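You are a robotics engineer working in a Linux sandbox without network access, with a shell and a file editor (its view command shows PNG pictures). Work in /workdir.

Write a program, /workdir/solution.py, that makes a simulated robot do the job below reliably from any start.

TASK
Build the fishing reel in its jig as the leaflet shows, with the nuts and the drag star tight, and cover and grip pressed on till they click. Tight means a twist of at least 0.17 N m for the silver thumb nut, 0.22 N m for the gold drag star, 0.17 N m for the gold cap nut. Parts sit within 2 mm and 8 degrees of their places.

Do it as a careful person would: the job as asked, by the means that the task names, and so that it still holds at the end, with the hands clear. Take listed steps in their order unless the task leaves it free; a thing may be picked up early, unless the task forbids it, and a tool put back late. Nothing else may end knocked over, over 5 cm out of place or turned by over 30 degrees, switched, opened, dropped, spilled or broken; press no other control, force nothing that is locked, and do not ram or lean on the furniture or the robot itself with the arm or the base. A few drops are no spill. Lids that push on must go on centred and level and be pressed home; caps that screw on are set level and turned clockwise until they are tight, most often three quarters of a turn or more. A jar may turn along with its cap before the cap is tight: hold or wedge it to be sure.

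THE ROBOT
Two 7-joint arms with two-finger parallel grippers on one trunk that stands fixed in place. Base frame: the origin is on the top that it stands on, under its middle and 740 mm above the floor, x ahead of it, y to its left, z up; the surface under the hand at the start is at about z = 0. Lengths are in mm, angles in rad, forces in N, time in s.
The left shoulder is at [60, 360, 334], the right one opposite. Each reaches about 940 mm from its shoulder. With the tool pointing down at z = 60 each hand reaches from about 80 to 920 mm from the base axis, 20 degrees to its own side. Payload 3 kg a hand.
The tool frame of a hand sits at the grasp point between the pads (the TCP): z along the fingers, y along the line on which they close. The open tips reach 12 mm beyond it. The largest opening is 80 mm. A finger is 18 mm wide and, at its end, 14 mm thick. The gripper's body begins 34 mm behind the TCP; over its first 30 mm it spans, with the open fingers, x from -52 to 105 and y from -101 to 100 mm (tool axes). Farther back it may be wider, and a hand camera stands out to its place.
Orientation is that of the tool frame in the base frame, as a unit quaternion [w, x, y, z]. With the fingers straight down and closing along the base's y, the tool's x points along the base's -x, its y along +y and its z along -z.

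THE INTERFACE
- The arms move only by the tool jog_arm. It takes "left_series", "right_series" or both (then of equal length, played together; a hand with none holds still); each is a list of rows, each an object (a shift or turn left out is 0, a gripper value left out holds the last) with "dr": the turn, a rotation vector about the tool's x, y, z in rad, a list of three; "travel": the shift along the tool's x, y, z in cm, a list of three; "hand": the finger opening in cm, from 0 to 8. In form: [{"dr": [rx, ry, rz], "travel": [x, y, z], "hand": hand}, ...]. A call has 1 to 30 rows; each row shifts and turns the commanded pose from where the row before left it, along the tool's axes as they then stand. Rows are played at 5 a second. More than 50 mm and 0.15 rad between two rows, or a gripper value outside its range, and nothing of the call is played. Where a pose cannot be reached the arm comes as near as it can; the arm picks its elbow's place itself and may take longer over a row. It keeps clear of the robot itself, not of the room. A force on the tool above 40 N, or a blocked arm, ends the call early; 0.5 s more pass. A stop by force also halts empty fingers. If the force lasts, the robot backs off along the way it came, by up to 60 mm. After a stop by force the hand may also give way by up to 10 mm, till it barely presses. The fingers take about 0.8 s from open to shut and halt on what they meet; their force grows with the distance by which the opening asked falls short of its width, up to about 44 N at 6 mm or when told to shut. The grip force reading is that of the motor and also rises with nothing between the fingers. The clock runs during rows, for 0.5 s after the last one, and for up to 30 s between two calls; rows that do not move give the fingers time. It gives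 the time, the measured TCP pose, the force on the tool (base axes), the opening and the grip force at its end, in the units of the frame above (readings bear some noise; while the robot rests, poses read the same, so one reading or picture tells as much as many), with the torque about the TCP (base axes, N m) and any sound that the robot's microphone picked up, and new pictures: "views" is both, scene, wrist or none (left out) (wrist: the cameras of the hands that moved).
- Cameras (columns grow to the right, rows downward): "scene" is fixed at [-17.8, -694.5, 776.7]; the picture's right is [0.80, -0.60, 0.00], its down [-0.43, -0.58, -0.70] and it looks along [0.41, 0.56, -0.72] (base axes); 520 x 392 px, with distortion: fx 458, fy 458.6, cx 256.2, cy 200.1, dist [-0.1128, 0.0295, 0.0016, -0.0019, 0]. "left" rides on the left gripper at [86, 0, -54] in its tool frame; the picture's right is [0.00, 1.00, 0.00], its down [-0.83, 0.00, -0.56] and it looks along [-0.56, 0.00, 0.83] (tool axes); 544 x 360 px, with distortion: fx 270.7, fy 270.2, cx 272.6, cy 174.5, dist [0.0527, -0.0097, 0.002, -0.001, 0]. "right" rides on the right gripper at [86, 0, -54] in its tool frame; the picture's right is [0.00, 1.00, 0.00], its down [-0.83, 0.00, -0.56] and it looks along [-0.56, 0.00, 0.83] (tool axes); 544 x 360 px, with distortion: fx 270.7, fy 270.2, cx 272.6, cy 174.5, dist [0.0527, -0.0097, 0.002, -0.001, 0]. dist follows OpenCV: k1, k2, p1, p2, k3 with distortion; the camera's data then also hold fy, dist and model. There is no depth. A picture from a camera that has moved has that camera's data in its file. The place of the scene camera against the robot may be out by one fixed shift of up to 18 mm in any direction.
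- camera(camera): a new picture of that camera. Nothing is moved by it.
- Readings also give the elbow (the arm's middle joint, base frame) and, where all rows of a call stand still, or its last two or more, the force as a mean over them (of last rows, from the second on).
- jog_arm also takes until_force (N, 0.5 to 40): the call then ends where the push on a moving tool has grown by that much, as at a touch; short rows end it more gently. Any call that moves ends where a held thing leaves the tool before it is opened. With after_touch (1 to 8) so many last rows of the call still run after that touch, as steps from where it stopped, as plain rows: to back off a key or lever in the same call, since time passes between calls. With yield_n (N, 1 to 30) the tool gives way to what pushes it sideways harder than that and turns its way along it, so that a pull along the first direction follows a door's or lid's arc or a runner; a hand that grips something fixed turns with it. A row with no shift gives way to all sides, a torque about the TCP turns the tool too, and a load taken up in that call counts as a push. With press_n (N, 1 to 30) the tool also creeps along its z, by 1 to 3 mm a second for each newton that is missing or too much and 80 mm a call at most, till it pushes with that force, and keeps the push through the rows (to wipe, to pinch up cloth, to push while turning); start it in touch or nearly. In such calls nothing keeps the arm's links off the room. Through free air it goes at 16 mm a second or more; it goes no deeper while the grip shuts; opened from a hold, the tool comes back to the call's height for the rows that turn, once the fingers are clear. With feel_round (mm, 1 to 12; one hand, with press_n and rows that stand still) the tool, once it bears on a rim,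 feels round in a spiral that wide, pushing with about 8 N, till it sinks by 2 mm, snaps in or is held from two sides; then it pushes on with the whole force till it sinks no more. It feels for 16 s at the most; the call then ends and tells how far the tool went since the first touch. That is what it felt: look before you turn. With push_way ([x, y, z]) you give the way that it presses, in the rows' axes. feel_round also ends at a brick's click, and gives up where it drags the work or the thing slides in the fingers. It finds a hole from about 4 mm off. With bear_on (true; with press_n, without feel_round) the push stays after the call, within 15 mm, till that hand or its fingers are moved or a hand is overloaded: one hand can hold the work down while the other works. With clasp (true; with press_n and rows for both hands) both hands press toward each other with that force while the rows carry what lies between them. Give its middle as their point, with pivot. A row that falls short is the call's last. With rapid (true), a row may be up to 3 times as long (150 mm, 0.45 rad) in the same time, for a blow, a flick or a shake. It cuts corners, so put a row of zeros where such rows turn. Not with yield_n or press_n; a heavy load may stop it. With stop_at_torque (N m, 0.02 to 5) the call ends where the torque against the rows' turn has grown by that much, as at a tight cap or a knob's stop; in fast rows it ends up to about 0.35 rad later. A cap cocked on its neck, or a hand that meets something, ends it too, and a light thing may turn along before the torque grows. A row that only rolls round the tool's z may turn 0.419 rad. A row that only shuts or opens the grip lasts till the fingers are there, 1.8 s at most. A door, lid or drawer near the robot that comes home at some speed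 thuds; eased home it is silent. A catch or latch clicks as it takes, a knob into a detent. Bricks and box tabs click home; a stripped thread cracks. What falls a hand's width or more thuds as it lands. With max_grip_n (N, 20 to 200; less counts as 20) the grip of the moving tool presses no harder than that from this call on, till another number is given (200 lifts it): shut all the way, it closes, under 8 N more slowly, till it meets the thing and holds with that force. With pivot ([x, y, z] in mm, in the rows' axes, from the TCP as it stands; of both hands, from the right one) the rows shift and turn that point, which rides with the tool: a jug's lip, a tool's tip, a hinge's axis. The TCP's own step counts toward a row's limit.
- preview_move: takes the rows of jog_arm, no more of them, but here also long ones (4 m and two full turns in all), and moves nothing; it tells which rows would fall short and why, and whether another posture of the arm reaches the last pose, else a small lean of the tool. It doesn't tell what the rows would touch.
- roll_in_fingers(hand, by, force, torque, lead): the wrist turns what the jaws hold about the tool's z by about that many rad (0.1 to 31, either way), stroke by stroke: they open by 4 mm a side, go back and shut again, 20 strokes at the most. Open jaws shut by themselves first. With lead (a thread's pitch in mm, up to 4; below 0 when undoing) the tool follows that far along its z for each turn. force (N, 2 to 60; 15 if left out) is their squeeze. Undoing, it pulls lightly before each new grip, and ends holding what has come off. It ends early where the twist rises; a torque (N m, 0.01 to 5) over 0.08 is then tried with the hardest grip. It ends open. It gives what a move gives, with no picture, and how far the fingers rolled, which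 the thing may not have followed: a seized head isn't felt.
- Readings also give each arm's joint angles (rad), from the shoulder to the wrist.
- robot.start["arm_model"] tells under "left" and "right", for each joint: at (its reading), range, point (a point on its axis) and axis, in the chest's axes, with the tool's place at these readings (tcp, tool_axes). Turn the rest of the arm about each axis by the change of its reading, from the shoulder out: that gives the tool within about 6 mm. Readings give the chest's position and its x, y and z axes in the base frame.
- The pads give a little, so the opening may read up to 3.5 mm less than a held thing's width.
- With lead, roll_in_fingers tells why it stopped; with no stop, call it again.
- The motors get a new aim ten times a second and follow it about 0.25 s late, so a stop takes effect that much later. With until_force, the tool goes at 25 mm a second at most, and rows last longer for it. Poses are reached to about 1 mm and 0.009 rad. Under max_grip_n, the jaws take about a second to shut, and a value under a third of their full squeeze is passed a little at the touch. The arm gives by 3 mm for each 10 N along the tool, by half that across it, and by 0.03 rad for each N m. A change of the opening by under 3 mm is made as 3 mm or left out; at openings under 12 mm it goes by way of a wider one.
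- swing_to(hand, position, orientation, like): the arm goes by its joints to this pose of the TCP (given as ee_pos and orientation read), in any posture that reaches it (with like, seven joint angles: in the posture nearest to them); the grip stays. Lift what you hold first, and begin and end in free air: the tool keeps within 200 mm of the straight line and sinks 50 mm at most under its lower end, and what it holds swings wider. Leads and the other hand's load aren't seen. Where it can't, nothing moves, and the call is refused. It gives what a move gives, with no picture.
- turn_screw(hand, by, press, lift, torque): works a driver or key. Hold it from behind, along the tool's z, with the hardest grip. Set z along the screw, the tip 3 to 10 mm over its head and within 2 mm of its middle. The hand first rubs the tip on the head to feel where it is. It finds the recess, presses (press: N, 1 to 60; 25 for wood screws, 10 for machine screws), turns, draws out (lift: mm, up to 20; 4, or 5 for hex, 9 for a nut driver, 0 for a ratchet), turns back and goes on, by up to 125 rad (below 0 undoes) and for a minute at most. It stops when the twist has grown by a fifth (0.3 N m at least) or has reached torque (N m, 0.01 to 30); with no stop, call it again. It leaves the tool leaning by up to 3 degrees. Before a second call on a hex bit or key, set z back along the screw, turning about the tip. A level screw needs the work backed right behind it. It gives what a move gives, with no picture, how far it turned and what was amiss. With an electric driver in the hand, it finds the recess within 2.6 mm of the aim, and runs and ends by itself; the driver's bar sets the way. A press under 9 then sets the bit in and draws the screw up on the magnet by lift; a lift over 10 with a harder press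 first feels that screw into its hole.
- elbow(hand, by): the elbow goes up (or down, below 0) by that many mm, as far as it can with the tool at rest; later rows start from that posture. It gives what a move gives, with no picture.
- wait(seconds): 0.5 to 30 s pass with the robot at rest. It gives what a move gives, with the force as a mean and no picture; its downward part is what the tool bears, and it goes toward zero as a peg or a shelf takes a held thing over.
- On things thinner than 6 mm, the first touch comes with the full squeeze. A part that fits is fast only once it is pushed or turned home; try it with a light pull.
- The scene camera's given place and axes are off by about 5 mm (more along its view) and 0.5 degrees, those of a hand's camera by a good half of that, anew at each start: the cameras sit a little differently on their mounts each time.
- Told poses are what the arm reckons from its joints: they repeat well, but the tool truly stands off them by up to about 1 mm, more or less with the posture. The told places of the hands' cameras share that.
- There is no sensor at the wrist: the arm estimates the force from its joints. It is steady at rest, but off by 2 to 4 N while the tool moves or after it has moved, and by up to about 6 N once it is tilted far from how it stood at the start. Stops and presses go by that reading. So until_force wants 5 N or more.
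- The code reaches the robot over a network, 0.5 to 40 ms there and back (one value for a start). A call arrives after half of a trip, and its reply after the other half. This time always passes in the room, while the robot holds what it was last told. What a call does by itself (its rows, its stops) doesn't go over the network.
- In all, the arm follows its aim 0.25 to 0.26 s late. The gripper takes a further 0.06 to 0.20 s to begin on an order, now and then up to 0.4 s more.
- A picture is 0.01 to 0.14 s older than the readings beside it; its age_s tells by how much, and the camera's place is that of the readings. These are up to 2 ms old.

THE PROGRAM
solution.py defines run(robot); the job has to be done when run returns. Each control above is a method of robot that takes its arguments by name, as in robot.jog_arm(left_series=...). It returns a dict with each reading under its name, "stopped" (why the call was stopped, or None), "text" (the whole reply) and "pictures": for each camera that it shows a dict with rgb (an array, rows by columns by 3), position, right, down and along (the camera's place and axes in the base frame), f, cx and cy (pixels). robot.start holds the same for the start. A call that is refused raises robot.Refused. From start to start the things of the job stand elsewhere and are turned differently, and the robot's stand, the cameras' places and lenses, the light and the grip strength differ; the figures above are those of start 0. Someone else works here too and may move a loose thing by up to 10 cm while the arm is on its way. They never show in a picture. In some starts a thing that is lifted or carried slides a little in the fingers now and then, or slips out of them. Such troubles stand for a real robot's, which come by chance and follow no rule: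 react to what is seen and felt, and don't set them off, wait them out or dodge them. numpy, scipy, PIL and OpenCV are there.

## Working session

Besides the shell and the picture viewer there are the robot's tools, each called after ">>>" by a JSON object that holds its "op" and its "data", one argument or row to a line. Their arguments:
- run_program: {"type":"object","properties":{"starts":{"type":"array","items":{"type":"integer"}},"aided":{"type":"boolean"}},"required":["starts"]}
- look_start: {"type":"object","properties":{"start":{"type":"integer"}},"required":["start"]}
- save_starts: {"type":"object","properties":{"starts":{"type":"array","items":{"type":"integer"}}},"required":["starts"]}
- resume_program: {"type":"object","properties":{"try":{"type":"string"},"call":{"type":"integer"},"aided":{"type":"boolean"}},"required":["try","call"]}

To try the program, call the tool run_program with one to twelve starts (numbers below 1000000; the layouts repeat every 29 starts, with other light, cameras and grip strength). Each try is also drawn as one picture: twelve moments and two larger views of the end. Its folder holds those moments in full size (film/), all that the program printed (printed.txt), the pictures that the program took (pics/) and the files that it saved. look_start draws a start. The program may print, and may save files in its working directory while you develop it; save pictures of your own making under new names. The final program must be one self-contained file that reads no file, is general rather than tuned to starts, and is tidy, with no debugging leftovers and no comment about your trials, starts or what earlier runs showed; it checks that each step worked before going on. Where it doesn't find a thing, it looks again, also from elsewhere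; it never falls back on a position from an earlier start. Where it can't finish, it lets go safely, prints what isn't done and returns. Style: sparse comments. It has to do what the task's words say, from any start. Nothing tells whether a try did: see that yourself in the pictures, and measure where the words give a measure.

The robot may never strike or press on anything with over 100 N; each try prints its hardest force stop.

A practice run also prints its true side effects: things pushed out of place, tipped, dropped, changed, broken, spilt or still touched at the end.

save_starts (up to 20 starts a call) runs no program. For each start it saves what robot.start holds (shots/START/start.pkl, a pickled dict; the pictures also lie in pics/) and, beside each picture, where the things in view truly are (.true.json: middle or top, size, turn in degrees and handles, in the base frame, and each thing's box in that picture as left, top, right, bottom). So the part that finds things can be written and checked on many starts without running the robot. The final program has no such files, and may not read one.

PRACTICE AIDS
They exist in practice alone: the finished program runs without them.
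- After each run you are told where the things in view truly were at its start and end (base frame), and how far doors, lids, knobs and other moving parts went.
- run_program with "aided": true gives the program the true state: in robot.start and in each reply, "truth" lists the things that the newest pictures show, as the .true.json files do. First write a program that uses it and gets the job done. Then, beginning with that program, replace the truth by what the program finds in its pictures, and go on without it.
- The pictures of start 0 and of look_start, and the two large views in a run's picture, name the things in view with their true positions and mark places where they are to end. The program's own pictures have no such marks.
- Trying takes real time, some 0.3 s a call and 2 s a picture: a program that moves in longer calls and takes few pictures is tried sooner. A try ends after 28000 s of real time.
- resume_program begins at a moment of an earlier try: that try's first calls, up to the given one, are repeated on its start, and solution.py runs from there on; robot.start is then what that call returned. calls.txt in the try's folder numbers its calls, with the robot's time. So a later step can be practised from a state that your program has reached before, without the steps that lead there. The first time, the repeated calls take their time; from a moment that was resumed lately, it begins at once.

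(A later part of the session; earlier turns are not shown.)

```bash
cd /workdir/runs; for k in 0 5 8 9 11 14; do echo "=== $k"; grep "STEP\|TROUBLE\|SLID\|survey\|Error\|felt\|review\|FORCE\|END" 027_start$k/log.txt | sed 's/== STEP//' | cut -c1-110 | uniq -f1 -c | awk '{$1=$1};1' | head -60; done
```

```text
=== 0
1 [41] survey for None (spool head plate foot crank cover star bush gear cap pillar pillar nut nut pinion stee
1 [97] 0 bush t 184.60 real 311.45 cpu 63.75 MB 451
1 [135] 1 spool t 240.80 real 390.46 cpu 73.17 MB 451
1 [170] 2 foot t 294.40 real 464.23 cpu 78.45 MB 451
1 [220] review pinion (321.69 -321.10 16.03) -0.05 0.76 (105.45 -586.64 6.01)
1 [220] TROUBLE the pinion was moved
1 [236] review star (285.46 -420.03 16.18) -0.01 1.00 None
1 [236] review black washer (351.13 -279.13 19.18) -0.08 1.00 (598.76 -590.15 15.29)
1 [236] TROUBLE the black washer was moved
1 [277] 3 pillar t 511.80 real 754.25 cpu 142.95 MB 451
1 [312] 4 pillar t 572.40 real 841.19 cpu 148.26 MB 451
1 [343] 5 head plate t 621.40 real 911.53 cpu 153.28 MB 451
1 [378] 6 nut t 670.60 real 978.78 cpu 158.54 MB 451
1 [572] 7 nut t 909.00 real 1589.79 cpu 166.15 MB 452
1 [808] 8 pinion t 1183.60 real 2315.54 cpu 178.20 MB 452
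1 [822] survey for pinion (pinion)
1 [876] TROUBLE the pinion was not where it had been seen
7 [895] TROUBLE the pinion was moved
1 [1070] 9 gear t 1553.40 real 2705.08 cpu 225.87 MB 454
1 [1107] 10 black washer t 1617.60 real 2796.03 cpu 237.55 MB 454
1 [1145] 11 steel washer t 1672.40 real 2863.79 cpu 243.32 MB 454
1 [1180] 12 black washer t 1719.20 real 2925.50 cpu 247.70 MB 454
2 [1200] TROUBLE the black washer was not where it had been seen
16 [1224] TROUBLE the black washer cannot be taken hold of
1 checkpoint(bench); Fitting(STEPS[DEV['step']],bench).complete(); flush(); DEV['step']+=1
1 [1380] END 12 4501.46
=== 5
1 [40] survey for None (spool head plate foot crank cover star bush gear cap pillar pillar nut nut pinion stee
1 [92] 0 bush t 171.00 real 305.66 cpu 62.44 MB 442
1 [135] 1 spool t 237.80 real 389.59 cpu 72.36 MB 442
1 [171] 2 foot t 290.10 real 454.55 cpu 76.60 MB 442
1 [197] TROUBLE the left arm has no free way
1 [254] 3 pillar t 440.90 real 660.14 cpu 109.63 MB 442
1 [271] TROUBLE the pillar slipped out
1 [309] felt (-1.38 0.82) (-0.50 -1.80 -0.80)
1 [320] 4 pillar t 536.40 real 811.87 cpu 119.33 MB 442
1 [385] TROUBLE the pillar was not where it had been seen
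3 [387] survey for pillar (pillar)
1 [387] TROUBLE the pillar was not where it had been seen
7 [389] survey for pillar (pillar)
1 checkpoint(bench); Fitting(STEPS[DEV['step']],bench).complete(); flush(); DEV['step']+=1
1 [454] END 4 1218.40
=== 8
1 [40] survey for None (spool head plate foot crank cover star bush gear cap pillar pillar nut nut pinion stee
1 [91] 0 bush t 166.60 real 304.37 cpu 64.75 MB 443
1 [112] review pillar (283.12 309.92 42.02) -0.03 0.96 None
3 [426] SLID
1 checkpoint(bench); Fitting(STEPS[DEV['step']],bench).complete(); flush(); DEV['step']+=1
1 [611] END 0 1452.57
=== 9
1 [39] survey for None (spool head plate foot crank cover star bush gear cap pillar pillar nut nut pinion stee
1 [88] 0 bush t 155.80 real 228.78 cpu 58.46 MB 444
1 [132] 1 spool t 225.70 real 341.61 cpu 69.85 MB 444
1 [170] 2 foot t 287.30 real 415.47 cpu 77.41 MB 444
1 [181] TROUBLE the left arm has no free way
1 [211] TROUBLE the left arm did not get through: out of reach
1 [268] 3 pillar t 465.10 real 650.18 cpu 113.72 MB 444
1 [303] 4 pillar t 524.60 real 726.06 cpu 119.25 MB 444
1 [333] 5 head plate t 573.20 real 790.78 cpu 124.35 MB 444
1 [370] 6 nut t 629.10 real 867.44 cpu 130.05 MB 444
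1 [538] 7 nut t 834.10 real 1421.64 cpu 134.37 MB 444
1 [743] 8 pinion t 1073.30 real 2032.89 cpu 138.72 MB 444
1 [757] TROUBLE the pinion was not where it had been seen
1 [796] 9 gear t 1148.10 real 2109.61 cpu 147.08 MB 444
1 [811] TROUBLE the right arm has no free way
1 [847] 10 black washer t 1229.80 real 2217.36 cpu 167.85 MB 444
1 [882] 11 steel washer t 1274.50 real 2280.31 cpu 172.94 MB 444
1 [918] 12 black washer t 1320.90 real 2355.74 cpu 176.99 MB 444
1 [959] 13 sleeve t 1376.40 real 2427.36 cpu 181.27 MB 444
1 [998] 14 cover t 1429.30 real 2492.78 cpu 186.44 MB 444
1 [1056] 15 star t 1504.40 real 2687.22 cpu 195.85 MB 444
5 [1158] TROUBLE the star is not held as it should be
1 [1309] 16 crank t 1840.00 real 3980.12 cpu 205.80 MB 444
1 [1322] TROUBLE the crank cannot be taken hold of
11 [1344] TROUBLE the crank was not where it had been seen
2 [1530] TROUBLE the crank cannot be taken hold of
3 [1556] TROUBLE the crank was not where it had been seen
1 [1601] survey for crank (crank)
1 [1651] TROUBLE the crank was not where it had been seen
1 checkpoint(bench); Fitting(STEPS[DEV['step']],bench).complete(); flush(); DEV['step']+=1
1 [1655] END 16 4446.94
=== 11
1 [41] survey for None (spool head plate foot crank cover star bush gear cap pillar pillar nut nut pinion stee
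1 [101] 0 bush t 181.80 real 294.52 cpu 61.28 MB 457
1 [142] 1 spool t 247.80 real 379.41 cpu 70.60 MB 457
1 [154] review black washer (350.06 -39.80 19.22) -0.10 1.00 (678.44 689.39 17.06)
1 [154] TROUBLE the black washer was moved
1 [188] 2 foot t 324.80 real 475.29 cpu 78.05 MB 457
1 [234] 3 pillar t 395.00 real 576.07 cpu 87.36 MB 457
1 [267] 4 pillar t 452.60 real 651.00 cpu 92.52 MB 457
4 [345] TROUBLE the pillar was not where it had been seen
5 [417] TROUBLE the pillar cannot be taken hold of
2 [472] TROUBLE the pillar was not where it had been seen
2 [504] TROUBLE the pillar is not held as it should be
2 [550] TROUBLE the pillar cannot be taken hold of
1 [578] TROUBLE the pillar is not held as it should be
1 checkpoint(bench); Fitting(STEPS[DEV['step']],bench).complete(); flush(); DEV['step']+=1
1 [595] END 4 1878.84
=== 14
1 [41] survey for None (spool head plate foot crank cover star bush gear cap pillar pillar nut nut pinion stee
2 [89] survey for None (gear)
1 [200] 0 bush t 307.90 real 437.04 cpu 72.39 MB 493
1 [238] 1 spool t 363.70 real 515.83 cpu 80.90 MB 493
1 [244] review gear (53.71 -234.53 5.13) -0.04 1.00 None
1 [256] TROUBLE the spool slipped out
1 [282] review gear (53.71 -234.53 5.13) -0.08 1.00 None
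1 [312] 2 foot t 481.40 real 691.99 cpu 97.42 MB 493
1 [358] 3 pillar t 545.60 real 771.78 cpu 103.66 MB 493
1 [391] 4 pillar t 600.00 real 853.69 cpu 108.99 MB 493
1 [424] 5 head plate t 659.00 real 937.99 cpu 114.38 MB 493
1 [458] 6 nut t 707.30 real 1003.97 cpu 119.97 MB 493
1 [729] TROUBLE the nut does not get tight
1 [793] 7 nut t 1136.60 real 2221.72 cpu 149.47 MB 493
1 [808] TROUBLE the nut was moved
1 [821] TROUBLE the nut was not where it had been seen
2 [1081] TROUBLE the nut does not get tight
1 [1305] 8 pinion t 1777.50 real 4338.72 cpu 160.57 MB 493
1 [1338] 9 gear t 1821.80 real 4403.39 cpu 166.53 MB 493
18 [1357] TROUBLE the right arm did not get through: out of reach
1 checkpoint(bench); Fitting(STEPS[DEV['step']],bench).complete(); flush(); DEV['step']+=1
1 [1790] END 9 5128.08
```

```bash
cd /workdir/runs; for k in 0 9 14; do echo "=== $k"; grep "screw\|stroke\|last\|TROUBLE the nut\|inserted" 027_start$k/log.txt | awk '/screw/{print prev; print; n=0; next} /stroke/{n++; if (n<=1 || $6>5.3) print; next} /last|TROUBLE/{print} {prev=$0}' | sed 's/  */ /g; s/stroke //; s/\.00//g' | cut -c1-130 | head -$([ $k = 14 ] && echo 62 || echo 34); done
```

```text
=== 0
[434] inserted (0.24 -0.08 6.26) drop 0 inside 7.80
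[434] screw (0 88) 5.90 (1 0.12 0.08 2.56 -0.04 0.46 -0.95)
[439] 0 88.04 False 0.24 24.10 17.20 (-1 -1.70 0.50) -0.10 5.20 (((271 42 115) -47 0))
[531] 0 71.86 False 5.49 23.50 43.50 (-0.70 0 0.70) -0.03 5.50 (((271 42 109) -138 0))
[536] 0 71.96 False 5.69 23.40 44.60 (-1 -1.10 0.20) -0.01 5.60 (((271 42 109) 150 0))
[541] 0 72.22 False 5.90 23.30 43.90 (-0.60 -1.60 -0.40) -0.06 6.20 (((271 42 109) 77 0))
[546] 0 65.40 True 6.08 23.30 43.60 (-0.70 -2.60 0.30) -0.16 6.40 (((272 43 109) 23 0))
[551] 0 1.66 True 6.08 23.80 43.60 (-2 -2 -0.10) -0.04 -0.30 (((271 42 109) 18 0))
[556] 0 3.31 True 6.09 23.70 43.70 (-3.40 -2.30 0.40) -0.19 -0.40 (((271 42 109) 14 0))
[561] 0 4.65 True 6.10 23.80 44 (-4.20 -2.20 0.50) -0.24 0.30 (((271 42 109) 13 0))
[563] last 23.70 0.11 (((272 43 109) 11 0))
[627] inserted (-0.30 0.06 6.58) drop 0 inside 7.80
[627] screw (0 72) 6.30 (1.01 0.11 0.07 2.57 -0.02 0.46 0.53)
[632] 0 72.08 False 0.20 23.70 21.60 (1 -0.40 -1.70) -0.15 6.10 (((268 -40 115) 92 0))
[738] 0 71.92 False 5.40 24.20 17.70 (-1.10 -0.60 -2.10) -0.20 -1.30 
[742] 0 32.47 False 5.49 24.20 16.90 (-0.20 -0.50 -2.90) -0.20 -1.60 
[747] 0 31.55 True 5.58 23.70 44.10 (0 -0.30 -1.60) -0.35 -1.30 (((268 -39 109) -44 0))
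[752] 0 71.83 False 5.78 23.70 43.70 (-0.60 0 -1.50) -0.10 0.30 (((268 -39 109) -116 0))
[757] 0 71.83 False 5.98 23.80 43.90 (1.70 -0.10 -1.70) 0 0.60 (((268 -39 109) 172 0))
[762] 0 6.32 True 6 23.40 43.90 (-0.10 -1.60 -2.50) -0.15 1.10 (((268 -39 109) 165 0))
[767] 0 12.71 True 6.03 23.40 43.60 (1.20 -1.70 -2.90) -0.24 0.40 (((268 -39 109) 152 0))
[772] 0 4.36 True 6.05 23.70 43.90 (1 -0.40 -0.40) -0.13 0 (((268 -39 109) 155 0))
[777] 0 14.71 True 6.09 23.70 44.30 (1.50 -1.30 -2.60) -0.40 -0.10 (((268 -40 109) 146 0))
[782] 0 19.78 True 6.14 23.70 43.60 (2.80 -1.30 -1.90) -0.30 0.60 (((268 -40 109) 141 0))
[787] 0 0.99 True 6.14 23.70 44.40 (1.40 -2.40 -2.90) -0.02 0.20 (((268 -40 109) 140 0))
[792] 0 2.81 True 6.15 23.80 44 (0.10 -1.20 -2.10) -0.12 0.10 (((268 -40 109) 138 0))
[797] 0 1.94 True 6.16 23.80 43.90 (0.90 0.10 -2.30) 0.04 0.10 (((268 -39 109) 136 0))
[799] last 23.70 -0.04 (((268 -39 109) 136 0))
[1377] Traceback (most recent call last):
=== 9
[401] inserted (0.44 0.35 6.03) drop 0 inside 7.80
[401] screw (0 88) 6.10 (1.15 0.22 -0.02 2.41 0.01 0.52 -0.98)
[406] 0 87.92 False 0.24 23.90 20.70 (0.40 2.30 0.70) -0.13 5.80 (((270 91 114) 60 0))
[497] 0 72.02 False 5.49 23.40 43.10 (0.20 2.30 -4.10) -0.03 5.60 (((270 91 109) -29 0))
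[502] 0 71.77 False 5.69 23.40 42.60 (-1.60 2.80 0.40) -0.03 5.80 (((270 92 109) -101 0))
[507] 0 72.17 False 5.89 23.40 43.20 (-2.20 2.30 -2.30) -0.12 6.80 (((270 92 109) -173 0))
[512] 0 46.70 True 6.02 22.90 43.30 (-2.20 1.60 -1.20) -0.14 7.30 (((270 92 109) 141 0))
[517] 0 3.88 True 6.03 23.70 42.80 (-3.30 -0.30 1.10) -0.08 0.20 (((270 92 109) 136 0))
[522] 0 9.09 True 6.06 23.70 43 (-1.70 -1 -0.20) -0.23 0 (((271 91 109) 126 0))
[527] 0 11.06 True 6.09 23.70 43 (-3 1.70 -1.10) -0.16 -0.10 (((271 92 109) 125 0))
[529] last 23.90 0.27 (((272 93 109) 121 0))
[568] inserted (0.22 0.24 6.21) drop 0 inside 7.80
[568] screw (0 72) 6.20 (0.98 0.02 0.06 2.71 -0.01 0.41 0.47)
[573] 0 72.07 False 0.20 24.20 16.20 (-0.40 -0.90 0.60) -0.07 5.90 (((268 10 115) -114 0))
[687] 0 67.42 False 5.39 24.20 16.50 (0.10 -1.40 -0.70) 0.08 1.20 
[692] 0 27.69 True 5.47 23.70 43.20 (-0.10 -0.60 0.40) -0.08 0.90 (((269 10 109) 152 0))
[697] 0 72.07 False 5.67 23.90 42.90 (0.40 -0.40 0.40) 0.08 0.80 (((269 10 109) 80 0))
[702] 0 72.07 False 5.87 23.70 43.30 (-1.50 -0.40 -0.20) -0.03 0.90 (((268 10 109) 7 0))
[707] 0 61.41 True 6.04 23.90 42.80 (0.50 0 -0.10) -0.08 1.40 (((268 10 109) -55 0))
[712] 0 1.83 True 6.05 23.40 43 (1.30 0.40 0.90) -0.05 -0.10 (((268 10 109) -52 0))
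[717] 0 20.51 True 6.10 23.70 43.40 (1.20 0.10 0.10) -0.20 -0.20 (((268 10 109) -64 0))
[722] 0 2.30 True 6.11 23.70 43.10 (1.60 -1.80 0.20) -0.31 -0.30 (((269 10 109) -65 0))
[727] 0 4.62 True 6.12 23.70 43 (0.20 0.60 2.10) 0.04 0.50 (((269 10 109) -66 0))
[732] 0 9.11 True 6.15 23.70 43.20 (-0.50 0.40 0.50) -0.14 0.30 (((268 10 109) -67 0))
[734] last 23.90 0.16 (((268 11 109) -69 0))
[1083] inserted (-0.13 0.22 7.66) drop 0 inside 11.50
[1083] screw (-72 144) 7.50 (1.12 0.05 0.01 2.52 -0 0.58 -0.74)
[1088] -72 216.19 False 0.60 51 20.50 (-2.50 3.10 1.20) -0.09 6.40 (((257 52 150) 179 0))
[1129] -73.88 72.12 False 5.40 50.70 24.30 (0.80 0.20 -1.90) -0.15 0.30 ()
[1135] -73.76 72 False 5.60 50.70 24.10 (0 3.60 1.90) -0.03 0.80 ()
[1140] -73.76 72.16 False 5.80 50.70 24.10 (0.20 1.60 -1.60) -0.06 -0.70 ()
[1145] -73.60 72.16 False 6 50.70 24.50 (-0.90 -1.80 2.60) -0.01 -0.90 ()
[1150] -73.44 19.29 True 6.05 50.70 24.20 (-0.60 0 1) -0.16 -1.70 ()
[1155] -54.15 41.87 True 6.17 34.60 22.30 (-7.30 1.40 -0.60) -0.37 0.10 ()
=== 14
[524] inserted (-0.43 0.74 6.10) drop 0 inside 7.80
[524] screw (0 88) 6.40 (1.11 0.32 0.06 2.24 -0.04 0.58 -0.89)
[529] 0 88.33 False 0.25 24.10 17.60 (1.70 -0.50 2.40) -0.05 6.20 (((270 142 115) 157 0))
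[615] 0 88.44 False 5.39 23.80 19.10 (-1.40 -0.60 3.20) -0.20 5.90 
[619] 0 36.55 False 5.50 23.80 16.90 (-1.10 0 1.40) -0.21 6.30 
[624] 0 72.26 False 5.70 23.60 28.60 (2.40 0.50 1.20) -0.14 6 (((270 142 109) -3 0))
[629] 0 72.26 False 5.90 23.50 29 (1.80 0.80 0.60) -0.23 6.30 (((270 142 109) -75 0))
[634] 0 33.31 True 5.99 23.50 28.50 (0.40 0.40 2.20) -0.22 6.70 (((270 142 109) -107 0))
[639] 0 15.94 True 6.03 24 29.20 (-0.60 1.20 1.80) -0.21 0.70 (((270 142 109) -116 0))
[644] 0 15.36 True 6.08 24 28.90 (-1.30 0.70 1.40) -0.41 0.50 (((270 142 109) -128 0))
[649] 0 71.90 False 6.28 24.10 29 (2.40 0.20 1.80) -0.05 0.50 (((271 142 109) -131 0))
[654] 0 16.99 True 6.32 24 29.30 (-0.50 1.30 2.20) -0.33 0.20 (((270 142 109) -131 0))
[659] 0 71.75 False 6.52 24.20 29.30 (1.20 1.70 2.80) -0.11 0.20 (((271 142 109) -132 0))
[664] 0 71.49 False 6.72 24.10 29.20 (0.20 -3.20 1.30) -0.06 0.40 (((271 142 109) -133 0))
[669] 0 18.78 True 6.77 24 28.40 (0.40 -1.20 -0.60) 0.07 1.60 (((271 142 109) -133 0))
[674] 0 71.49 False 6.97 24.10 28.70 (2.50 0.30 0.50) -0.01 0.50 (((271 142 109) -133 0))
[679] 0 71.60 False 7.17 24.20 29.20 (2.40 -2.70 0.90) -0.13 0.50 (((271 142 109) -133 0))
[684] 0 14.06 True 7.21 23.90 28.90 (0.60 -0.90 0.80) -0.23 1.10 (((270 142 109) -132 0))
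[689] 0 15.61 True 7.25 23.90 29 (-0.90 1.60 0.80) -0.17 0.20 (((270 142 109) -133 0))
[694] 0 71.34 False 7.45 24.10 28.50 (0.10 -0.60 0.30) 0.16 -0.10 (((271 142 109) -134 0))
[699] 0 26.02 True 7.52 24.10 28.80 (0.20 1 1.60) -0.38 0.40 (((271 142 109) -134 0))
[704] 0 71.23 False 7.72 24.10 29 (3.40 2.10 2.40) -0.02 -0.20 (((270 142 109) -134 0))
[709] 0 71.39 False 7.92 24.10 29 (4.10 -0.10 0.90) 0.05 0.50 (((270 142 109) -134 0))
[714] 0 70.98 False 8.12 24.10 28.80 (0.70 0.60 1.30) 0.09 1.30 (((270 142 109) -135 0))
[719] 0 20.82 True 8.17 24 28.80 (-0.30 1.10 0) -0.17 2.20 (((270 142 109) -134 0))
[724] 0 72.11 False 8.37 24.10 29 (2.90 -2.10 2.20) -0.05 0.20 (((270 142 109) -135 0))
[729] 0 71.75 False 8.57 24.10 28.90 (3.50 -2.60 1.10) 0.08 1.30 (((270 142 109) -136 0))
[729] TROUBLE the nut does not get tight
[747] inserted (1 0.22 0.34) drop 0 inside 7.80
[747] screw (0 88) 0.70 (1.12 0.33 0.06 2.25 -0.04 0.56 -0.88)
[752] 0 2.40 True 0.01 23.60 29 (-2.20 -1 3.60) -0.14 0.60 (((270 142 109) -135 0))
[784] last 24.10 0.06 (((271 142 109) -137 0))
[808] TROUBLE the nut was moved
[821] TROUBLE the nut was not where it had been seen
[851] inserted (0.03 0.18 6.36) drop 0 inside 7.80
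[851] screw (0 72) 6.40 (0.93 -0.08 0.04 2.84 -0 0.39 0.43)
[856] 0 72.29 False 0.20 24.20 17 (3.90 5.10 0.60) 0.25 6.20 (((268 59 115) -157 0))
[965] 0 72.04 False 5.42 24.20 17.60 (4.50 -0.20 -0.20) -0.04 0.80 
[969] 0 27.97 False 5.50 24.10 17.30 (1.30 -0.60 -0.20) 0.07 0.50 
[974] 0 72.13 False 5.70 24.10 28.60 (4.80 0.30 0) 0.10 0.10 (((268 60 109) 27 0))
[979] 0 72.13 False 5.90 23.80 28.90 (5.10 -0.30 -1.60) 0.16 1 (((268 60 109) -45 0))
[984] 0 52.73 True 6.04 23.90 29.20 (0.60 -0.50 -1.50) -0.03 0.90 (((268 60 109) -95 0))
[989] 0 71.55 False 6.24 24.20 29 (-0.20 0.50 0.20) 0.16 0.60 (((268 61 109) -101 0))
[994] 0 13.78 True 6.28 24 28.80 (1.30 0.80 -0.80) 0.02 0.40 (((268 60 109) -101 0))
[999] 0 71.63 False 6.48 24.20 29.10 (-0.80 -1 0.30) 0.29 0.10 (((268 61 109) -101 0))
[1005] 0 14.69 True 6.52 24 28.70 (-0.70 0.10 0.30) 0.05 0 (((268 61 109) -101 0))
[1010] 0 71.72 False 6.72 24.20 28.90 (-0.50 0.70 2.10) 0.11 -0.20 (((268 61 109) -102 0))
[1015] 0 16.44 True 6.76 24 29.40 (0.60 2.10 -0.80) -0.06 0.60 (((268 61 109) -102 0))
[1020] 0 42.06 True 6.88 23.80 29.40 (1.60 -1 0.50) 0.02 -0.30 (((268 61 109) -102 0))
[1025] 0 71.72 False 7.08 24.10 29.40 (-0.40 0.50 0.80) 0.12 -0.60 (((268 61 109) -102 0))
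[1030] 0 71.72 False 7.28 24.20 29.60 (0.80 0.20 0.60) 0.17 0.10 (((268 61 109) -103 0))
[1035] 0 16.65 True 7.33 24 29.30 (2.40 -0.60 -2) 0.07 0.60 (((268 61 109) -103 0))
[1040] 0 64.97 True 7.51 24 28.90 (0 -0.20 0.40) -0.02 0.80 (((268 61 109) -103 0))
[1045] 0 71.39 False 7.70 24.20 29.10 (0.50 -0.30 -0.30) 0.25 -0.30 (((268 61 109) -103 0))
[1050] 0 20.23 True 7.76 24 29 (-1.10 1.10 0.50) 0 0.60 (((268 61 109) -104 0))
[1055] 0 19.82 True 7.82 24.10 29.20 (0.50 0.30 0.60) -0.02 0.40 (((268 61 109) -104 0))
[1060] 0 67.40 True 8 24.10 28.90 (0.50 1.70 1) 0.15 0.10 (((268 61 109) -104 0))
[1066] 0 71.72 False 8.20 24.20 29.30 (-0.90 1 0.30) 0.23 -0.40 (((268 61 109) -104 0))
[1071] 0 17.93 True 8.25 24 28.90 (1.20 1.30 0.70) 0.18 0.50 (((268 61 109) -104 0))
[1076] 0 71.63 False 8.45 24.20 28.60 (-0.40 1.10 0.20) 0.18 0.40 (((268 61 109) -105 0))
[1081] 0 20.18 True 8.51 24 28.80 (0.10 1.30 0.50) 0.07 0.10 (((268 61 109) -105 0))
[1081] TROUBLE the nut does not get tight
```

```bash
cd /workdir; ls dev; wc -l dev/*.py; ls runs | tail -20; cat dev/build.sh
```

```text
arm.py
bench.py
build.sh
devlib.py
devrun.py
exp.py
fake.py
find.py
geo.py
grasp.py
hand.py
kin.py
load.py
match.py
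mos.py
old
parts.py
plan.py
room.py
scout.py
shape.py
show.py
steps.py
t_find.py
view.py
work.py
   225 dev/arm.py
   131 dev/bench.py
    65 dev/devlib.py
    15 dev/devrun.py
     9 dev/exp.py
    23 dev/fake.py
   184 dev/find.py
    77 dev/geo.py
   167 dev/grasp.py
    65 dev/hand.py
    61 dev/kin.py
    38 dev/load.py
    96 dev/match.py
    12 dev/mos.py
    68 dev/parts.py
   154 dev/plan.py
    91 dev/room.py
    99 dev/scout.py
   163 dev/shape.py
    28 dev/show.py
    61 dev/steps.py
    21 dev/t_find.py
   141 dev/view.py
   256 dev/work.py
  2250 total
014_start4
014_start8
015_start2
016_start2
017_start2
018_start2
019_start2
020_start2
021_start2
022_start2
023_start2
024_start2
025_start2
026_start2
027_start0
027_start11
027_start14
027_start5
027_start8
027_start9
#!/bin/bash
cd /workdir/dev; : > ../solution.py
for f in geo shape parts steps view hand kin room arm match find scout plan grasp bench work "$@"; do cat $f.py >> ../solution.py; printf '\n\n' >> ../solution.py; done
python3 -m py_compile ../solution.py
```

```bash
cd /workdir/dev; cat work.py
```

```text
class Fitting:
    """One step of the leaflet, and how far it has got."""

    def __init__(self, step, bench):
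        self.step, self.kind, self.bench, self.room = step, step.kind, bench, bench.room
        self.planner = Planner(bench.arms, self.room)
        self.host = next(thing for thing in self.room.built if thing.kind == step.host)
        self.depth = step.entry - step.seat
        self.part = self.plan = self.twin = self.left_at = None
        self.fast, self.regrasps, self.regrips, self.patience = False, 0, 0, 18
        for arm in bench.arms:
            arm.shunned, arm.clicks = [], 0

    @property
    def seat(self):
        at = apply(self.host.pose, np.array([*self.step.at, self.step.entry - self.host.pose[2, 3]]))
        return pose([*at[:2], self.step.seat]) @ spin(yaw_of(self.host.pose))

    def complete(self):
        trouble = None
        while self.patience > 0:
            self.patience -= 1
            try:
                if trouble:
                    self.recover()
                trouble = None
                if self.left_at is None:
                    self.fetch()
                elif self.verify():
                    return
            except Trouble as cause:
                log("TROUBLE", cause)  #D
                trouble = cause
        self.recover()
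        raise trouble or Trouble(f"the {self.kind} does not go into its place")

    def recover(self):
        """Get the hands empty and clear."""
        for arm in self.bench.arms:
            arm.call("wait", seconds=1.0)
            part, slipped = arm.load, arm.lost_load
            if slipped or (arm.shut and not part):
                arm.let_go(0)
            arm.withdraw()
            if slipped and self.left_at is None:
                self.bench.missing.append(part.kind)
                self.bench.search(part.kind, arm.tool[:3, 3])
            elif arm.load:
                self.left_at = None
                self.set_down(arm)

    def fetch(self):
        """Bring the part to its place, or else to one where it can be taken better."""
        loose = [part for part in self.room.parts if part.kind == self.kind]
        if not loose:
            self.patience -= 4
            return self.bench.search(self.kind)
        part = self.part = self.part if self.part in loose else loose[0]
        views = self.bench.inspect(part)
        for view in views: note(view, "inspect", [part])  #D
        t0 = time.process_time()  #D
        plan, direct = self.choose(part)
        log("plan", part.kind, part.middle, np.degrees(tilt_of(part.pose)), off_truth(part), direct, plan.cost, plan.arm.hand, "drop", plan.drop, "hold", plan.hold[:3, 3], "lean", np.degrees(np.arcsin(plan.hold[2, 0])), "cpu", time.process_time() - t0)  #D
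        self.pick(part, plan, views)
        if direct:
            self.plan, self.twin = plan, inv(self.seat) @ plan.goal
            self.mount()
        else:
            self.set_down(plan.arm)

    def choose(self, part):
        """A plan, and whether it ends on the reel. What must go on level is taken there only from a level rest."""
        screw = self.step.finish == "screw"
        if tilt_of(part.pose) < 0.05 or self.regrasps > 2 or not (screw or self.kind == "head plate"):
            goals = self.seat @ twins(self.kind, 36 if screw else None)
            roll = (2 if self.kind in SPINS else 1.2) * STROKE * screw
            plan = self.planner.plan(part, goals, self.step.lean, self.step.drop, self.depth + 20, roll, 9 + 3 * self.regrasps)
            if plan:
                return plan, True
        for down in downs_of(part):
            plan = self.planner.plan(part, self.planner.rest_goals(part, down), drop=3)
            if plan:
                return plan, False
        raise Trouble(f"the {self.kind} cannot be taken hold of")

    def pick(self, part, plan, earlier):
        arm, part.pose = plan.arm, plan.pick @ inv(plan.hold)
        arm.grip(plan.gap)
        views = self.bench.stereo(arm, shifted(plan.pick, Z * HOVER), plan.pick_joints, part.middle, [part])
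        if self.bench.shown(part, views[-1:])[0] < 0.1:
            note(views[-1], "moved", [part])  #D
            raise Trouble(f"the {self.kind} was moved")
        self.bench.review(views, part)
        self.bench.shown(part, earlier + views)
        before = part.middle  #D
        settle(part, earlier + views, self.room, [0.8] * len(earlier) + [0.08] * len(views))
        log("  pick shift", part.middle - before, "tilt", np.degrees(tilt_of(part.pose)), off_truth(part), "q", quality(part, views), [sharpness(part.shape, part.pose, [v]) for v in earlier + views])  #D
        for view in views: note(view, "pick", [part])  #D
        arm.take(part, plan.hold, plan.width)
        arm.move(shifted(arm.aim, Z * HOVER), step=12)

    def set_down(self, arm):
        part, (goal, q) = arm.load, self.planner.put_down(arm)
        arm.hover_over(goal @ inv(arm.load_pose), q, 25)
        arm.has_slid(arm.look())
        tool, height = goal @ inv(arm.load_pose), arm.aim[2, 3]
        arm.move(pose([*tool[:2, 3], height], tool[:3, :3]), shifted(tool, Z * 10), until_force=12)
        arm.jog(shifted(tool, -Z * 2), step=2, until_force=6)
        log("  set down", goal[:3, 3], arm.tool[2, 3] - tool[2, 3])  #D
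        part.pose, self.regrasps = goal, self.regrasps + 1
        self.room.parts.append(part)
        arm.let_go(height)

    def find_host(self, views):
        """Fit the reel to these pictures: it has some play in its jig."""
        room, host, arm = self.room, self.host, self.plan.arm
        before = host.pose  #D
        for view in views:
            held = [Thing(self.kind, view.tool @ arm.load_pose)] if arm.load else []
            view.screen(held + [thing for thing in room.built if thing.middle[2] > host.pose[2, 3] and thing is not host])
        spread, reaches = (1, 1, 0.5, 0.001, 0.001, 0.03), (3, 2, 1.5, 1.5)
        if host.kind == "tail plate":
            jig = refine(room.jig.shape, room.jig.pose, views, (1, 1, 0.5, 0.001, 0.001, 0.003), reaches, 0.08)
            host.pose, room.jig.pose = jig @ inv(room.jig.pose) @ host.pose, jig
        turns = np.array([0, -3, 3, -6, 6])
        fits = [refine(host.shape, host.pose @ spin(deg(angle)), views, spread, reaches, 0.08) for angle in turns]
        marks = np.array([sharpness(host.shape, fit, views) for fit in fits]) - 0.004 * np.abs(turns)
        host.pose = fits[marks.argmax()]
        log("  host", host.kind, host.pose[:3, 3] - before[:3, 3], np.degrees(rotvec(host.pose[:3, :3] @ before[:3, :3].T)), marks, "yaw", np.degrees(yaw_of(host.pose)), off_truth(host))  #D
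        for view in views: note(view, "host", [host])  #D

    def mount(self):
        arm, clear = self.plan.arm, self.depth + self.step.clear
        hover, q = arm.lowest_hover(self.seat @ self.twin @ inv(arm.load_pose), self.plan.place_joints, clear + 17)
        views = self.bench.stereo(arm, hover, q, self.seat[:3, 3] + Z * self.depth, [self.host, self.room.jig])
        self.left_at, self.fast = clear, False
        arm.has_slid(views[-1])
        self.find_host(views)
        for _ in range(3):
            tool = self.seat @ self.twin @ inv(arm.load_pose)
            over = pose([*tool[:2, 3], max(arm.aim[2, 3], tool[2, 3] + clear)], tool[:3, :3])
            arm.move(over, shifted(tool, Z * clear), step=5, until_force=10)
            if not arm.has_slid(arm.look()):
                break
        self.insert()

    def insert(self):
        """Lower the held part onto its seat, feeling for the way in where it bears on a rim, and make it fast."""
        arm, finish, part = self.plan.arm, self.step.finish, self.part
        tool, clear = self.seat @ self.twin @ inv(arm.load_pose), self.depth + self.step.clear
        release = 0 if finish else max(self.plan.drop, 3)
        inside = tool[2, 3] + max(self.depth - 1.5, release + 1.5)
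        for _ in range(4):
            if arm.lower(tool[2, 3] + release) or arm.tool[2, 3] < inside or not arm.feel(tool[:2, 3]):
                break
        log("  inserted", arm.tool[:3, 3] - tool[:3, 3], "drop", self.plan.drop, "inside", inside - tool[2, 3])  #D
        if arm.tool[2, 3] > inside + 2.5 * (finish == "screw"):
            raise Trouble(f"the {self.kind} does not go in")
        arm.load, part.pose, self.left_at = None, self.seat, arm.tool[2, 3] - tool[2, 3]
        self.room.built.append(part)
        if finish == "screw":
            arm.screw(part, self.seat @ self.twin @ self.plan.hold, self.plan.width)
        arm.let_go(tool[2, 3] + clear + 17)
        if finish == "click":
            arm.press(part.pose[:3, 3] + Z * part.shape.high[2], 24 * (self.kind == "cover"))
        self.fast = finish != "click" or arm.clicks > 0

    def locate(self):
        """Where close pictures show the part on its seat or over it, and how well the seat itself fits."""
        part, arm, views = self.part, self.plan.arm, []
        self.room.remove(part)
        part.pose = self.seat
        self.room.built.append(part)
        for slope in (50, 35):
            views += self.bench.scout.look_at(part.middle, 160, views, slope, [arm], [part])
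        if not views:
            raise Trouble(f"the {self.kind} cannot be looked at")
        self.find_host(views)
        part.pose = self.seat
        self.bench.shown(part, views)
        turns = spin(deg(np.arange(0, 72, 3) if self.kind == "star" else np.zeros(1)))
        places = shifted(part.pose @ turns, np.arange(0, min(self.left_at + 12, self.depth + 8), 1.5)[:, None, None] * Z)
        evidence, most, shown = tally(part.shape, places.reshape(-1, 4, 4), views).reshape(3, len(places), -1)
        scores = evidence / np.maximum(most, 1) * np.minimum(shown, 1)
        places, tilt = places[np.arange(len(places)), scores.argmax(1)], 0.06 if self.kind == "crank" else 0.02
        fits = [refine(part.shape, places[k], views, (0.7, 0.7, 0.5, tilt, tilt, 0.03), (3, 2, 1.5))
                for k in (0, *(2 + np.argsort(-scores.max(1)[2:])[:4]))]
        fits = fits[:1] + [fit for fit in fits[1:] if fit[2, 3] > self.step.seat + 3]
        marks = np.array([likeness(self.kind, fit, views) for fit in fits])
        best = (marks - 0.05 * (np.arange(len(fits)) > 0)).argmax()
        log("  check", [f[2, 3] - self.step.seat for f in fits], marks, best, fits[best][:3, 3] - self.seat[:3, 3], "true", off_truth(Thing(self.kind, fits[best])))  #D
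        for view in views: note(view, "check", [Thing(self.kind, fits[best])])  #D
        return fits[best] if marks[best] > 0.33 else None, bool(best)

    def verify(self):
        """Whether the part is home; if it is not, go on with it from where it is."""
        part, (place, hanging) = self.part, self.locate()
        if place is None:
            self.bench.lose(part)
            self.bench.search(self.kind, part.middle)
            if self.kind not in self.bench.missing or not self.fast:
                self.left_at = None
                return False
            self.bench.keep(part, self.room.built)
            place, hanging = part.pose, False
        out_of_reach = place[2, 3] - self.step.seat < self.plan.drop - 1 or self.regrips > 2
        if (self.fast and out_of_reach) if hanging else (self.fast or not self.step.finish):
            part.pose = pose(self.seat[:3, 3]) @ spin(yaw_of(place))
            if self.kind == "head plate":
                self.room.built[-1] = Thing("frame", part.pose)
            return True
        self.regrip(place)
        return False

    def regrip(self, place):
        arm, part, self.regrips = self.plan.arm, self.part, self.regrips + 1
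        if self.kind == "star":
            self.twin = spin(-(yaw_of(self.seat @ self.twin @ inv(place)) % STROKE)) @ self.twin
        part.pose = shifted(self.seat @ self.twin, place[:3, 3] - self.seat[:3, 3])
        arm.grip(self.plan.width + 7)
        arm.hover_over(part.pose @ self.plan.hold, self.plan.place_joints, 35)
        arm.take(part, self.plan.hold, self.plan.width)
        self.insert()


def make_bench(robot):
    room, readings = Room(), dict(robot.start)
    left, right = (Hand(robot, readings, hand, room) for hand in ("left", "right"))
    left.other, right.other = right, left
    return Bench([left, right], room)


def retire(arm):
    """Let go of anything that is still held, as low as possible, and take the hand away."""
    with suppress(Trouble):
        if arm.load:
            arm.lower(15)
    with suppress(Trouble):
        if arm.load or arm.shut:
            arm.let_go(0)
        arm.withdraw()
        arm.park()


def run(robot):
    bench, todo = make_bench(robot), list(STEPS)
    try:
        bench.learn()
        while todo:
            Fitting(todo[0], bench).complete()
            todo.pop(0)
        print("The reel is built.")
    except Exception as trouble:
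        print(f"Stopped: {trouble}. Not fitted: {', '.join(step.kind for step in todo)}.")
    for arm in bench.arms:
        retire(arm)
```

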